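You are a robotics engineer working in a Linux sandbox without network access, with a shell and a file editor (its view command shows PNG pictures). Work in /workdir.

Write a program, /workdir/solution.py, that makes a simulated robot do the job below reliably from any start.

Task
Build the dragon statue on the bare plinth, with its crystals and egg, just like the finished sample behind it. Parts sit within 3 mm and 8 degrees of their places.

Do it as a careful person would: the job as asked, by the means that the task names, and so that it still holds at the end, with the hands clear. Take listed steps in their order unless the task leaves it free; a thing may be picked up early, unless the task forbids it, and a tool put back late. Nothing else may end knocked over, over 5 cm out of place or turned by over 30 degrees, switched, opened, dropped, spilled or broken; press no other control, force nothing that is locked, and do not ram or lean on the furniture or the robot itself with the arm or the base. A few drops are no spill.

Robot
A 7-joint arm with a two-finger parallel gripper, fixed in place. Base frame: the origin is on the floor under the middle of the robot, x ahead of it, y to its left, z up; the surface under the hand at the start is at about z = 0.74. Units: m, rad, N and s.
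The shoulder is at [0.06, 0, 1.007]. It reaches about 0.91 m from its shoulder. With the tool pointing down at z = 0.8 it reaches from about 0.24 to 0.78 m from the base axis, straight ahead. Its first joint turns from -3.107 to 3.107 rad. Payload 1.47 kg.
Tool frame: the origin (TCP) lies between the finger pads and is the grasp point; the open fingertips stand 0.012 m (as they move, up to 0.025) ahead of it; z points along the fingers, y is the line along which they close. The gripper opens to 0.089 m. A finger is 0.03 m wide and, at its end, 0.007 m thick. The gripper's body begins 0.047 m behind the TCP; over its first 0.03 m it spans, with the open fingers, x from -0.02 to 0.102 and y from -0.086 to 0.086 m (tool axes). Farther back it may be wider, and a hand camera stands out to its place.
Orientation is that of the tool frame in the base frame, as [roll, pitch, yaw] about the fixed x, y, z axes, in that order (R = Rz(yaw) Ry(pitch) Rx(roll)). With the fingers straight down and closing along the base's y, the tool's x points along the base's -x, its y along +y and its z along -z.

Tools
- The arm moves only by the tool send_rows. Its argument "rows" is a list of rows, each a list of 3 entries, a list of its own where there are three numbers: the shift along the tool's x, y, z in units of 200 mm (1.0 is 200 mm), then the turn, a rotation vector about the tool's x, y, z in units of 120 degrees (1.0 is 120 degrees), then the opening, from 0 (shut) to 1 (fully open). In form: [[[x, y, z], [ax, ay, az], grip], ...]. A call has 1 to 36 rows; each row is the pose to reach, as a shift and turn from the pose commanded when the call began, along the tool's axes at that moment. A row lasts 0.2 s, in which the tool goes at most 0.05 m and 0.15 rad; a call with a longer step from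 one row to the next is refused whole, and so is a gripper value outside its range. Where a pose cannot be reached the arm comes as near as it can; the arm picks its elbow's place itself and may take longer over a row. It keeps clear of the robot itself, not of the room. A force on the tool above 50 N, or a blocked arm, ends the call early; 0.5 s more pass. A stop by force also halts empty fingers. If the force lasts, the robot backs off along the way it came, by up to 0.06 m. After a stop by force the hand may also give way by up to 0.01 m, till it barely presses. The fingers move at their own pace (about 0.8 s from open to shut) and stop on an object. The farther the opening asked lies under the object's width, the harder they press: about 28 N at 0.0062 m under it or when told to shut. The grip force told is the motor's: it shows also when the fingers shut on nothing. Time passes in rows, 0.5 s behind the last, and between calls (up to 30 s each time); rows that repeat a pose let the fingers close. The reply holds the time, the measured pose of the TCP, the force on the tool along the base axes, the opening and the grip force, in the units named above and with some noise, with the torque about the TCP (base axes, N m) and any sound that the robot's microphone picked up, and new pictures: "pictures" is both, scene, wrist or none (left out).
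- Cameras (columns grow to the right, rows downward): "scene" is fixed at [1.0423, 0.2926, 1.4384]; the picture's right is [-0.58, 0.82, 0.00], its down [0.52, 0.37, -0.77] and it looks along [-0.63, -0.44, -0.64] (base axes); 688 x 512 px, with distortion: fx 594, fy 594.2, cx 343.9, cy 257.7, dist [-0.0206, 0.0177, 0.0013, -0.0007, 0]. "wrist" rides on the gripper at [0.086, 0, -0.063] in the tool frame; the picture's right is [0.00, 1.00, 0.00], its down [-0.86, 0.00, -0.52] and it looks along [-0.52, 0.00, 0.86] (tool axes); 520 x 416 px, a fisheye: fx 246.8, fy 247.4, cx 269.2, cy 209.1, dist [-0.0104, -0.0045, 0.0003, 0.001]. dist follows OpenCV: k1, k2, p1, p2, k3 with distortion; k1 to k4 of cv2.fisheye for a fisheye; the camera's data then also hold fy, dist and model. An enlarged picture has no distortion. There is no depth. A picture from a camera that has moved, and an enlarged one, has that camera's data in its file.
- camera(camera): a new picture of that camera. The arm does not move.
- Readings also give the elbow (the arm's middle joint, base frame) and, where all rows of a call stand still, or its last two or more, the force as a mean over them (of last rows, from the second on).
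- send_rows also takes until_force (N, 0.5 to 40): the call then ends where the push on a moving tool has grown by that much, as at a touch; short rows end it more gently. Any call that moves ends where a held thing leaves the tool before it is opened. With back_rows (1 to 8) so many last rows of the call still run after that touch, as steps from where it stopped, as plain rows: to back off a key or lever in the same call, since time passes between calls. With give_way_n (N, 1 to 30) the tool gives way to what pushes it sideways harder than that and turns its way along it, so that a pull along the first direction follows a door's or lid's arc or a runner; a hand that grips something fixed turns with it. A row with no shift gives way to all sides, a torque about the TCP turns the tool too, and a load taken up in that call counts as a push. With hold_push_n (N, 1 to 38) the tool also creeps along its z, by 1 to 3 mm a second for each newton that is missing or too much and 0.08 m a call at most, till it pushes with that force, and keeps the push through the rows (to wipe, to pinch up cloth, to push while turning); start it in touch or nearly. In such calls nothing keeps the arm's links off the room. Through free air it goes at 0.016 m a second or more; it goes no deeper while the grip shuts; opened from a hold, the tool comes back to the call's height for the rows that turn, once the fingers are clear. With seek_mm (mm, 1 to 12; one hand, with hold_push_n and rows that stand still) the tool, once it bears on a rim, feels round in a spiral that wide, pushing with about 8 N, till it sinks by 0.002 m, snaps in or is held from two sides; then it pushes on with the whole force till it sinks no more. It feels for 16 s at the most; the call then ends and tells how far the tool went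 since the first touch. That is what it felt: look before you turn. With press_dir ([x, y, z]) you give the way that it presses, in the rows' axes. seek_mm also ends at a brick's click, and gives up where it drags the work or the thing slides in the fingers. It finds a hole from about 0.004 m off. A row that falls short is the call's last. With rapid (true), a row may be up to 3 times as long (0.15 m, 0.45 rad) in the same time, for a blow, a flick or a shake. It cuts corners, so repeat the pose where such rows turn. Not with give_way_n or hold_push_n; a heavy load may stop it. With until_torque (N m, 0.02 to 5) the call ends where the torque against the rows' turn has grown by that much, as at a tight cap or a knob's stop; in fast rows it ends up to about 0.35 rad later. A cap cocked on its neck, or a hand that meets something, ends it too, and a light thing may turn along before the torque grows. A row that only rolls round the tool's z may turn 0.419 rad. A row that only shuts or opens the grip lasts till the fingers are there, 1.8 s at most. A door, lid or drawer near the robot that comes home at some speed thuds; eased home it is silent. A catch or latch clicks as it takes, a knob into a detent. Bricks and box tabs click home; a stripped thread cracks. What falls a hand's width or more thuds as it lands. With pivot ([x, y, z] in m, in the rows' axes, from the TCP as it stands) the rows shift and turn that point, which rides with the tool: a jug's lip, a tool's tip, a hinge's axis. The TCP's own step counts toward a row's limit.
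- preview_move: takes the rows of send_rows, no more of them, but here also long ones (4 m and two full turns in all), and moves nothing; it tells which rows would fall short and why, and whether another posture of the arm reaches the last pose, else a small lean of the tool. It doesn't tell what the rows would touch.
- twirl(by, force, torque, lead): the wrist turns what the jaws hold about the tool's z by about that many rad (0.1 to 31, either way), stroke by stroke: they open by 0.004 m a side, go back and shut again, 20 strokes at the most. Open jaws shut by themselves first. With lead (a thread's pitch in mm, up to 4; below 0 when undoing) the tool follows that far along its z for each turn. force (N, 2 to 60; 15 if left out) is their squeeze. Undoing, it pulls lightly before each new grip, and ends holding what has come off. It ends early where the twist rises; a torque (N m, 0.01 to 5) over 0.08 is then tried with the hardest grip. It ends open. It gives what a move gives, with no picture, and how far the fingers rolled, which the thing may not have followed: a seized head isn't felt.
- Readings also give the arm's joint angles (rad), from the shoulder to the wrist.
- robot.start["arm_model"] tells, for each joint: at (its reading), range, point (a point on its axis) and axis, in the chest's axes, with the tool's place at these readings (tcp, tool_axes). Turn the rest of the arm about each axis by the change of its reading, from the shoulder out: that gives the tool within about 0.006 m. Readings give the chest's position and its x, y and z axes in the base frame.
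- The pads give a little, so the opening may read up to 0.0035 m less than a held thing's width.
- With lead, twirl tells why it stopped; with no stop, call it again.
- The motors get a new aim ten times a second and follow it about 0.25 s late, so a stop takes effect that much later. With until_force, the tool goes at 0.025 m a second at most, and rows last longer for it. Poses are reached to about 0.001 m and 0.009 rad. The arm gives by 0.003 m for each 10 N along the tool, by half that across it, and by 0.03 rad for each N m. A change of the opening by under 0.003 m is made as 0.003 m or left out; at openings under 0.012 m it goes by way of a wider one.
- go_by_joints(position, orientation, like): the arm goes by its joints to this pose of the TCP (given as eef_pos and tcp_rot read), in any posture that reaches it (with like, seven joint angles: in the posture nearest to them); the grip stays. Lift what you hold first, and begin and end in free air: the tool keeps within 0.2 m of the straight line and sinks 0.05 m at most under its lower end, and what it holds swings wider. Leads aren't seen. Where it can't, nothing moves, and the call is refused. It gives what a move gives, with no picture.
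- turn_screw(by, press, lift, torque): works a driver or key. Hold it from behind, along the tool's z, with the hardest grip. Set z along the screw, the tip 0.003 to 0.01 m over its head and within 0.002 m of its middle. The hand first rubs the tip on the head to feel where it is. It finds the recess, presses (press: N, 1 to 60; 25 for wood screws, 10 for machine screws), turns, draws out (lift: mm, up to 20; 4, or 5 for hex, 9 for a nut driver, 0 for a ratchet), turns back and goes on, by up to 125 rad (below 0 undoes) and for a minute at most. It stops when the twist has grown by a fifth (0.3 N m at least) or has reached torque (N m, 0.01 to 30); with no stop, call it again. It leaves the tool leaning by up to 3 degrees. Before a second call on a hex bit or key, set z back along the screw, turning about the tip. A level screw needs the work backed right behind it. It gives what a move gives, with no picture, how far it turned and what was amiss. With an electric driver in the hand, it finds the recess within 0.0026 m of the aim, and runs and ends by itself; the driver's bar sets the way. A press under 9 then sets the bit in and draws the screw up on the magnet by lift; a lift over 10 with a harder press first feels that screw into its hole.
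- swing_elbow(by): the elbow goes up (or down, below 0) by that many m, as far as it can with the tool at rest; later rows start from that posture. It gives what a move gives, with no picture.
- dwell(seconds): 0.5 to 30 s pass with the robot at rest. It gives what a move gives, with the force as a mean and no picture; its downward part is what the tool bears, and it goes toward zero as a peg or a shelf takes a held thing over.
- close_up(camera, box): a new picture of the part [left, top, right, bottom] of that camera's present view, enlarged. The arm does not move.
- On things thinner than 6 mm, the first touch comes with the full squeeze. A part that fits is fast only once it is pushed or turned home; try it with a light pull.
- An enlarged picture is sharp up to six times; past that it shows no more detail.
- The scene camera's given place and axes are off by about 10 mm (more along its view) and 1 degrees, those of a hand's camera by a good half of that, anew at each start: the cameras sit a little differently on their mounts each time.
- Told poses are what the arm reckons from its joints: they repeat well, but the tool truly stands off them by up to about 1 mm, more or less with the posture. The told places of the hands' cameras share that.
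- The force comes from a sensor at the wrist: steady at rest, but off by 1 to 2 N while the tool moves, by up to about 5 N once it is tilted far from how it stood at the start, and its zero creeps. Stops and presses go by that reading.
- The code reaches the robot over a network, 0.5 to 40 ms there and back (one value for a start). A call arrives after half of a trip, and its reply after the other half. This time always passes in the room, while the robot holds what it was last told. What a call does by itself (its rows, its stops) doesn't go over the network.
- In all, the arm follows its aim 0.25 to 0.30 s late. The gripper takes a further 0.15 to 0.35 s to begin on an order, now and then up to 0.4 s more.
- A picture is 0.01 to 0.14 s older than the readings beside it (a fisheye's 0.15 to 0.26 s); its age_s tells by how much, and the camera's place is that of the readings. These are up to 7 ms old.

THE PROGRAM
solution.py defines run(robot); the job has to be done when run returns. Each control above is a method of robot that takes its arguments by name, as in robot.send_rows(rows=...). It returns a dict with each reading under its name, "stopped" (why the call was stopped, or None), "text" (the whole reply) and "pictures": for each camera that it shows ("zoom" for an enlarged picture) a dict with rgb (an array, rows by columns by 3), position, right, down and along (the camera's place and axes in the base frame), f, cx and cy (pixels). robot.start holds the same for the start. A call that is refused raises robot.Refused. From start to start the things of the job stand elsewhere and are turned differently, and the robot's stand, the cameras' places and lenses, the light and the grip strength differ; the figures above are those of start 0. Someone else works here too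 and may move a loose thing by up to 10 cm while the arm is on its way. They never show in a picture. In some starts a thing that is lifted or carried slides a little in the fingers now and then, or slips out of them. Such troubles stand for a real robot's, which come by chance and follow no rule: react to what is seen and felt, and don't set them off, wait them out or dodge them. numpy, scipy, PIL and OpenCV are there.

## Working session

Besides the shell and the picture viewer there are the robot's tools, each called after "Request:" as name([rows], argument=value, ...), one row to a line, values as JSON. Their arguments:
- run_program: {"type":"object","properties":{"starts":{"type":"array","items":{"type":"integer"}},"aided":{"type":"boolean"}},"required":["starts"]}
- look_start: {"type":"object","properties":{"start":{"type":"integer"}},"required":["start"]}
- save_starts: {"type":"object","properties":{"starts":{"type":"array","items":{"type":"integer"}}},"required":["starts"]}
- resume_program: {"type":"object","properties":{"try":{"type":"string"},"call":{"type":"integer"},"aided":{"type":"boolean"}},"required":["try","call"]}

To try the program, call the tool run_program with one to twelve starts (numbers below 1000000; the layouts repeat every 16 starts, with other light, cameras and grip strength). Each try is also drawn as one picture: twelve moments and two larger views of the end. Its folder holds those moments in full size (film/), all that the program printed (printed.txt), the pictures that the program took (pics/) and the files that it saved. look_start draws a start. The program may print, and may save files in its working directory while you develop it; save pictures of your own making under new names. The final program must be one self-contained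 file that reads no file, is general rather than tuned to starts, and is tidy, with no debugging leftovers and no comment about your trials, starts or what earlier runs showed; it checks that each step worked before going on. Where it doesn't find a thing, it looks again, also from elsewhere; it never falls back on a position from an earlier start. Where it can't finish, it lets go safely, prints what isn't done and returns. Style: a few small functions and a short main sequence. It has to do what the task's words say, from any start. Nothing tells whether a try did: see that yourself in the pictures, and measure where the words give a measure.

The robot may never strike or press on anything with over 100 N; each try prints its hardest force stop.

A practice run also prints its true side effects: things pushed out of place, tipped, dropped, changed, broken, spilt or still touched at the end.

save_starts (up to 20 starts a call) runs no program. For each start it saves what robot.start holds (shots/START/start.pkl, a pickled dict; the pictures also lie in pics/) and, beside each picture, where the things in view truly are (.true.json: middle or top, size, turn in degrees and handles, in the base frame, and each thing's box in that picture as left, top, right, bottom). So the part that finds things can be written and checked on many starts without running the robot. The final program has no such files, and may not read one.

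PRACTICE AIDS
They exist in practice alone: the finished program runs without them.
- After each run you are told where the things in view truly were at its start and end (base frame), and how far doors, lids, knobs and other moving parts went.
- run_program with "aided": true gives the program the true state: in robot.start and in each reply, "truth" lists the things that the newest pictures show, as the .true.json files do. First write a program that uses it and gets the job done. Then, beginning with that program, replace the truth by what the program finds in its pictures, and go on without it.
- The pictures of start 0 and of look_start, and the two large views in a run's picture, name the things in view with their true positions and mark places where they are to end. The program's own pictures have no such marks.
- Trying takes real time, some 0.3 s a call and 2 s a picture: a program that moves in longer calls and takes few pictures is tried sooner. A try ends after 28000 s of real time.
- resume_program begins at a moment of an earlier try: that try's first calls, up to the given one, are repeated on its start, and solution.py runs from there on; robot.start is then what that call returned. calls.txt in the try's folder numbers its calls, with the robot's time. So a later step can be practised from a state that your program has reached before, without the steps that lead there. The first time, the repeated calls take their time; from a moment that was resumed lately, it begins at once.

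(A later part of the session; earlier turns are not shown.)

View /workdir/v/a.png

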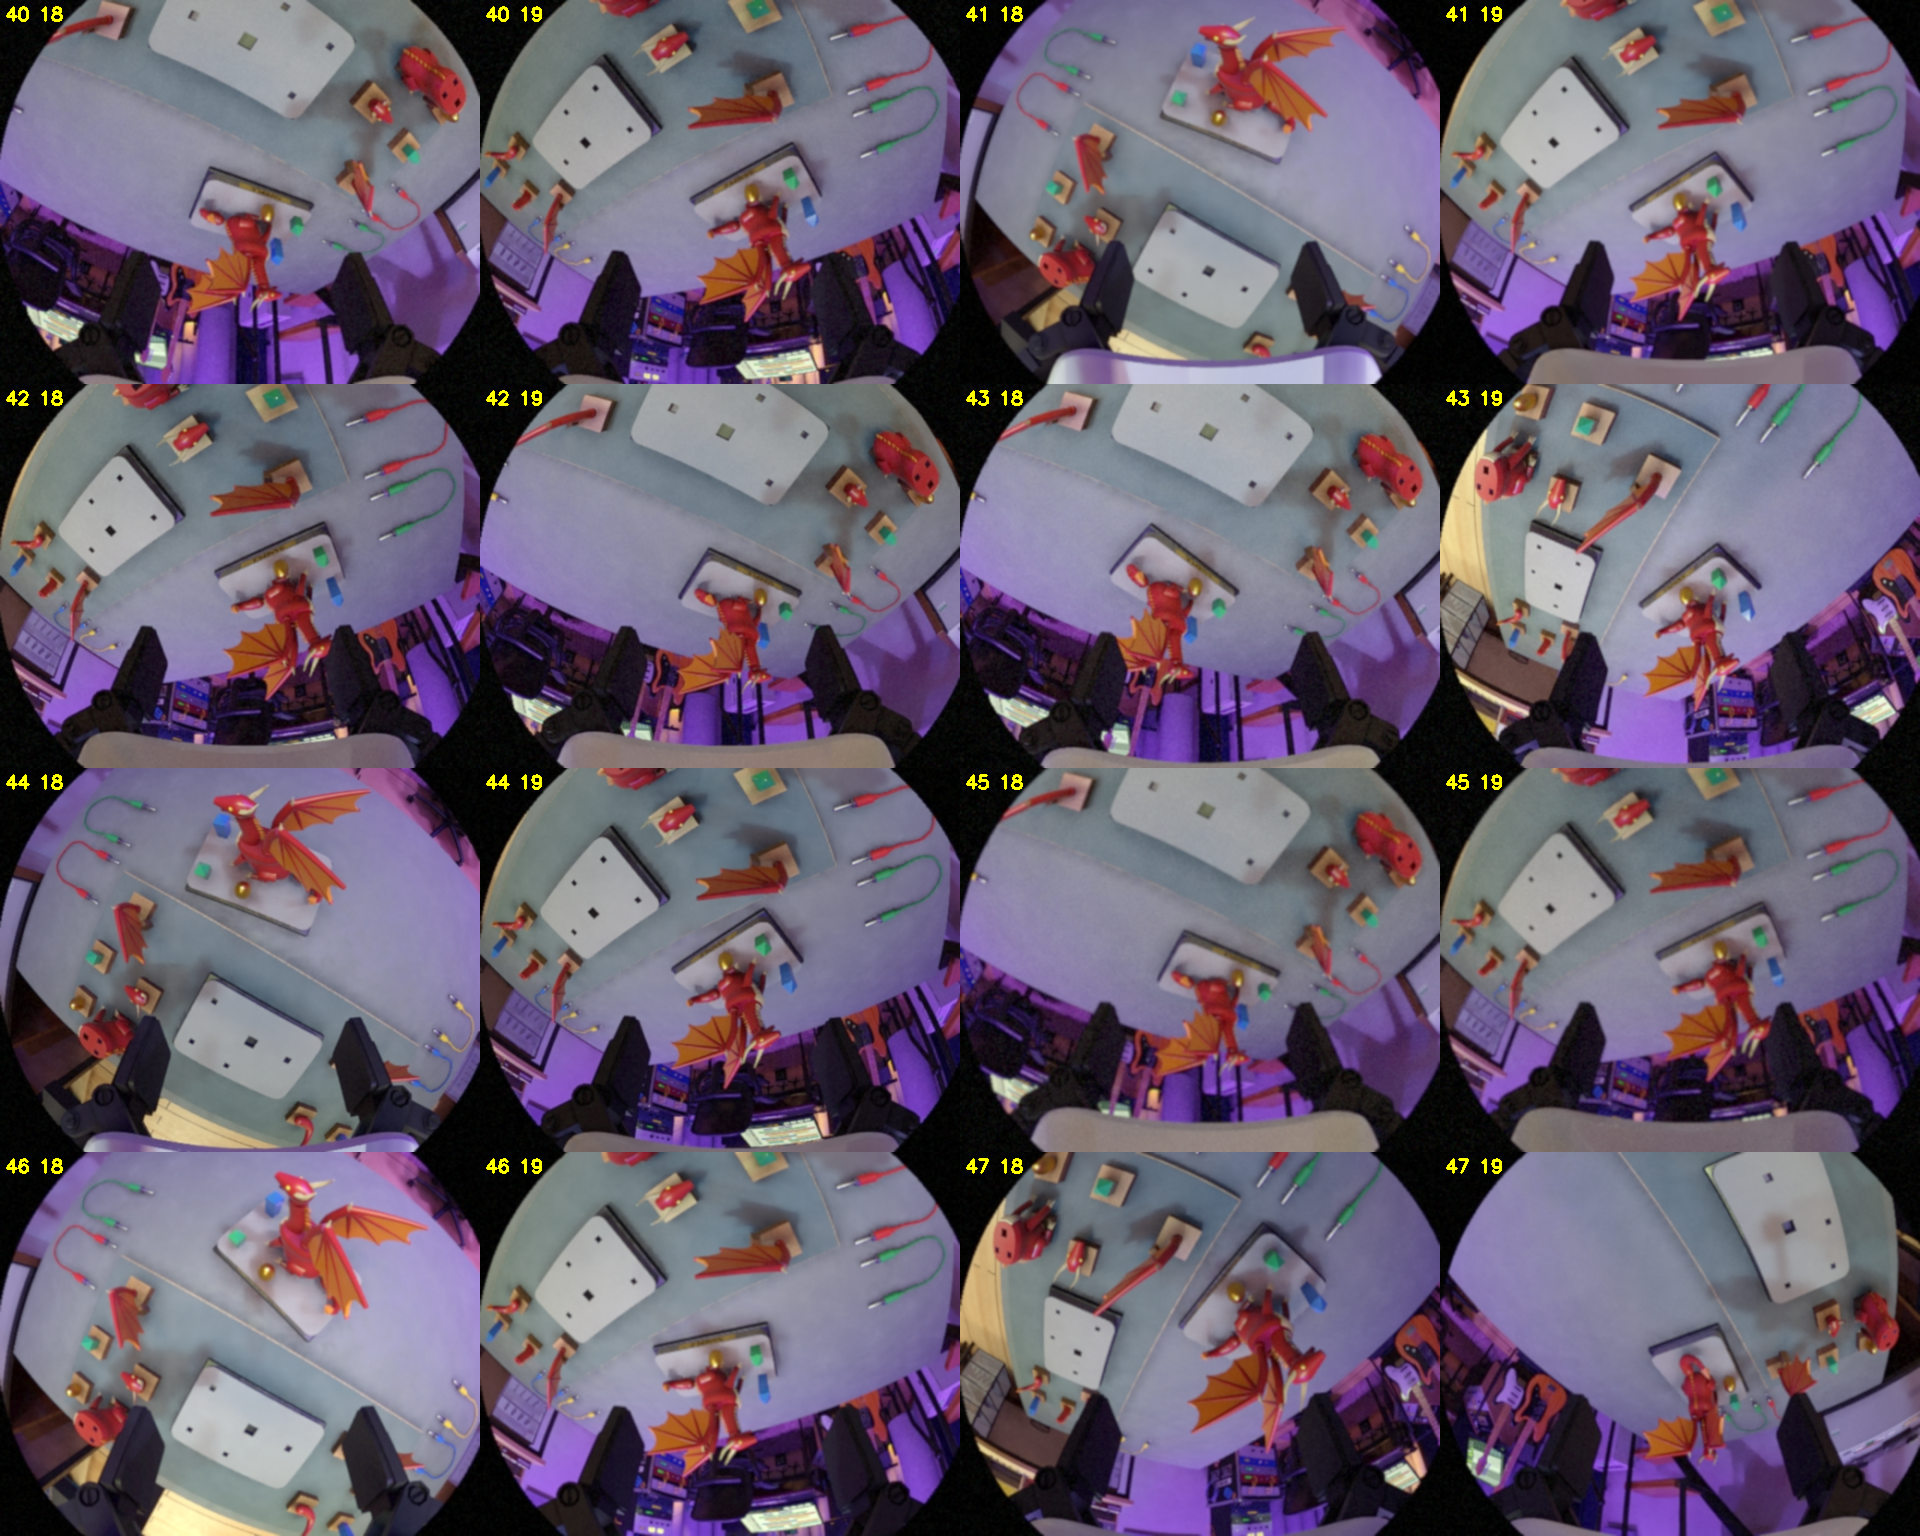

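```bash
cd /workdir && for s in 40 41 42 45 47; do awk '/==== right wing/,/==== head/' runs/017_start$s/log.txt | grep -E "on stand|plan|in hand|sink|placed" | cut -c1-190 | sed 's/array//g'; echo; done | head -70; python3 dev/t26.py wing 2>&1 | tail -30
```

```text
 671.9   on stand [ 690.6 -359.6  774.6] yaw 90.3 tip [-0.2  0.2] 0.91 (([ 712., -397.,  817.]), -90.0, 0, 'age 0')
 671.9   plan yaw -57 lean 10 width 11.3 0.0s
 693.7   in hand [ 1.9 -1.  -1.7] [-0.9 -2.1  1.5] 0.84 open 12.0 est mid [ 686.4 -229.3  927. ] (([ 684., -230.,  928.]), -91.0, 1, 'age 0')
 706.3 sink 0.8 (0.0s)
 733.4   placed [ 0.3 -1.1  1.2] [ 3.6 -3.2 -0.6] 0.87 felt [-0.1 -1.9 -0.1] (([ 687., -234.,  898.]), -90.0, 5, 'age 0')
 752.4   on stand [734.5  70.9 775. ] yaw 90.4 tip [ 0.6 -0.4] 0.91 (([713.,  33., 817.]), -90.0, 0, 'age 0')
 752.4   plan yaw 59 lean 2 width 11.2 0.9s
 778.0   in hand [-3.5  1.5 -6.7] [1.1 3.9 0.7] 0.64 open 12.0 est mid [ 617.3 -230.9  926. ] (([ 618., -230.,  928.]), -89.0, 1, 'age 0')
 790.5 sink 0.4 (0.0s)
 812.9   placed [-0.1 -0.5  0.8] [-2.  -3.4 -0.7] 0.94 felt [-0.3 -1.4  0. ] (([ 615., -234.,  899.]), -90.0, 4, 'age 0')

 609.0   on stand [ 740.2 -359.3  774. ] yaw 89.2 tip [-0.1  0.1] 0.92 (([ 762., -396.,  817.]), -90.0, 0, 'age 0')
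 609.0   plan yaw -58 lean 23 width 11.0 0.0s
 630.9   in hand [3.4 0.6 1.7] [ 1.9 -2.6 -1.4] 0.93 open 11.5 est mid [ 734.6 -230.1  930. ] (([ 735., -231.,  929.]), -91.0, 1, 'age 0')
 643.5 sink 0.9 (0.0s)
 671.0   placed [ 0.2 -1.4  1. ] [ 3.  -3.6 -0.6] 0.89 felt [ 0.4 -1.5  0.5] (([ 737., -234.,  899.]), -91.0, 5, 'age 0')
 686.6   on stand [785.5  69.9 774.1] yaw 89.8 tip [-0.1  0.1] 0.94 (([763.,  33., 817.]), -90.0, 0, 'age 0')
 686.6   plan yaw 58 lean 8 width 11.2 0.5s
 712.4   in hand [-4.3  2.6 -9.3] [ 2.8  3.6 -1.1] 0.50 open 12.2 est mid [ 665.3 -231.7  923.7] (([ 667., -231.,  929.]), -91.0, 1, 'age 0')
 725.0 sink -0.0 (0.0s)
 751.6   placed [-0.3 -1.   0.8] [-3.2 -3.6 -1. ] 0.95 felt [ 0.3 -0.9 -0.7] (([ 664., -233.,  899.]), -91.0, 5, 'age 0')

 597.9   on stand [ 690.9 -309.1  774.1] yaw 90.2 tip [-0.6 -0.3] 0.97 (([ 712., -347.,  817.]), -90.0, 0, 'age 0')
 597.9   plan yaw -58 lean 5 width 11.5 0.0s
 622.9   in hand [ 1.4  1.9 -0.7] [ 1.7 -2.3 -0.6] 0.79 open 12.1 est mid [ 682.8 -181.   926.6] (([ 683., -181.,  927.]), -91.0, 3, 'age 0')
 632.8 sink 13.1 (0.0s)
 645.9 sink 0.5 (0.0s)
 674.1   placed [-0.6 -1.5  1.4] [ 3.1 -3.6 -0.5] 0.89 felt [-2.3 -3.5  0. ] (([ 687., -185.,  899.]), -91.0, 5, 'age 0')
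 693.2   on stand [734.7 121.3 774.6] yaw 89.6 tip [ 0.3 -0.6] 0.95 (([713.,  83., 817.]), -90.0, 0, 'age 0')
 693.2   plan yaw 58 lean 2 width 11.2 0.8s
 718.7   in hand [-3.5  2.4 -5.5] [1.3 4.1 0.6] 0.73 open 12.1 est mid [ 614.8 -181.1  926.6] (([ 616., -181.,  928.]), -89.0, 1, 'age 0')
 731.3 sink 0.5 (0.0s)
 753.2   placed [-0.4 -0.4  1.5] [-3.1 -3.5 -0.5] 0.92 felt [-0.1 -1.9 -0.1] (([ 614., -184.,  899.]), -90.0, 5, 'age 0')

 712.8   on stand [ 691.8 -361.1  774.1] yaw 91.5 tip [-1.1 -0.3] 0.86 (([ 712., -397.,  817.]), -90.0, 0, 'age 0')
 712.8   plan yaw -57 lean 10 width 11.3 0.0s
 736.3   in hand [ 3.2 -0.5 -2.3] [-0.3 -4.3  0.9] 0.94 open 12.0 est mid [ 687.3 -231.9  924.1] (([ 685., -232.,  928.]), -91.0, 1, 'age 0')
 748.8 sink 1.1 (0.0s)
 775.8   placed [ 0.5 -0.4  1.3] [ 3.7 -2.8 -0.7] 0.89 felt [-0.1 -2.   0.7] (([ 687., -235.,  899.]), -91.0, 5, 'age 0')
 795.0   on stand [733.7  69.8 774. ] yaw 90.9 tip [ 1.3 -0.9] 0.75 (([713.,  33., 817.]), -90.0, 0, 'age 0')
 795.0   plan yaw 59 lean 2 width 11.2 0.8s
 820.6   in hand [ -6.9   2.9 -13.5] [3.3 6.1 0.3] 0.52 open 12.0 est mid [ 618.  -235.7  921.3] (([ 618., -232.,  929.]), -89.0, 1, 'age 0')
 836.7 sink 0.8 (0.0s)
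 858.2   placed [-0.4  0.4  0.4] [-1.5 -3.7 -1.1] 0.84 felt [-0.6 -0.5 -0.1] (([ 615., -235.,  899.]), -90.0, 4, 'age 0')

 649.7   on stand [ 589.9 -360.7  774.1] yaw 89.9 tip [-0.2  0.1] 0.96 (([ 612., -397.,  817.]), -90.0, 0, 'age 0')
 649.7   plan yaw -58 lean 2 width 11.5 0.1s
 673.2   in hand [-3.8 -0.7 -3.8] [-3.4  2.3  2.2] 0.61 open 12.1 est mid [ 583.2 -232.4  929.3] (([ 583., -230.,  930.]), -89.0, 1, 'age 0')
 685.5 sink 0.4 (0.0s)
 711.7   placed [-0.4 -0.7  1. ] [ 3.1 -3.3  0.1] 0.87 felt [-0.4 -2.  -0.4] (([ 586., -234.,  899.]), -90.0, 4, 'age 0')
 727.3   on stand [633.8  69.6 774.1] yaw 90.1 tip [ 0.2 -0.1] 0.96 (([613.,  33., 817.]), -90.0, 0, 'age 0')
 727.3   plan yaw 58 lean 2 width 11.2 1.2s
 752.5   in hand [-3.1  2.3 -7.8] [1.5 3.  1.6] 0.68 open 12.1 est mid [ 514.8 -233.3  923.7] (([ 516., -231.,  928.]), -89.0, 1, 'age 0')
 764.9 sink 0.3 (0.0s)
 786.8   placed [-0.7 -0.6  1. ] [-2.8 -3.4 -0.8] 0.85 felt [-0.6 -2.5 -0.2] (([ 514., -234.,  899.]), -90.0, 5, 'age 0')

tail          null tip [ 0.6  0.7  1.0] rot [ 0.3  0.4  0.8] 0.85 | hover tip [ 0.9  0.9  0.9] rot [ 2.4  1.2  1.1] 0.88 mid err [ 0.6  1.0  1.2]
egg           null tip [ 0.2  0.9  0.7] rot [ 0.2  0.1  0.0] 0.80 | hover tip [ 0.3  0.7  0.9] rot [ 1.0  0.7  0.1] 0.56 mid err [ 0.6  0.7  0.7]
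short crystal null tip [ 0.2  0.8  0.5] rot [ 0.2  0.3  0.4] 0.75 | hover tip [ 0.4  0.5  0.6] rot [ 1.0  0.6  0.1] 0.43 mid err [ 0.4  0.8  0.8]
tall crystal  null tip [ 1.0  0.4  1.2] rot [ 0.2  1.1  0.7] 0.78 | hover tip [ 0.8  0.7  0.8] rot [ 0.7  0.9  0.1] 0.51 mid err [ 0.4  0.7  1.3]
body          null tip [ 0.5  0.7  0.7] rot [ 0.4  0.5  0.2] 0.94 | hover tip [ 1.3  0.7  1.0] rot [ 0.3  0.8  0.2] 0.88 mid err [ 0.9  0.4  1.8]
neck          null tip [ 0.7  0.5  1.7] rot [ 0.2  1.2  0.4] 0.76 | hover tip [ 0.4  0.6  0.7] rot [ 1.0  0.7  0.1] 0.26 mid err [ 1.2  1.1  2.3]
right wing    null tip [ 0.4  0.8  1.1] rot [ 0.4  0.3  0.4] 0.92 | hover tip [ 1.3  1.2  0.9] rot [ 1.1  1.4  0.8] 0.72 mid err [ 0.8  0.6  1.7]
left wing     null tip [ 0.4  0.6  1.5] rot [ 0.3  0.4  0.7] 0.83 | hover tip [ 1.0  0.7  0.8] rot [ 0.7  0.8  0.8] 0.69 mid err [ 0.8  0.7  0.8]
head          null tip [ 0.2  0.7  0.5] rot [ 1.1  0.5  0.6] 0.78 | hover tip [ 0.2  1.4  0.7] rot [ 2.2  0.4  0.9] 0.71 mid err [ 0.7  0.3  0.9]
```

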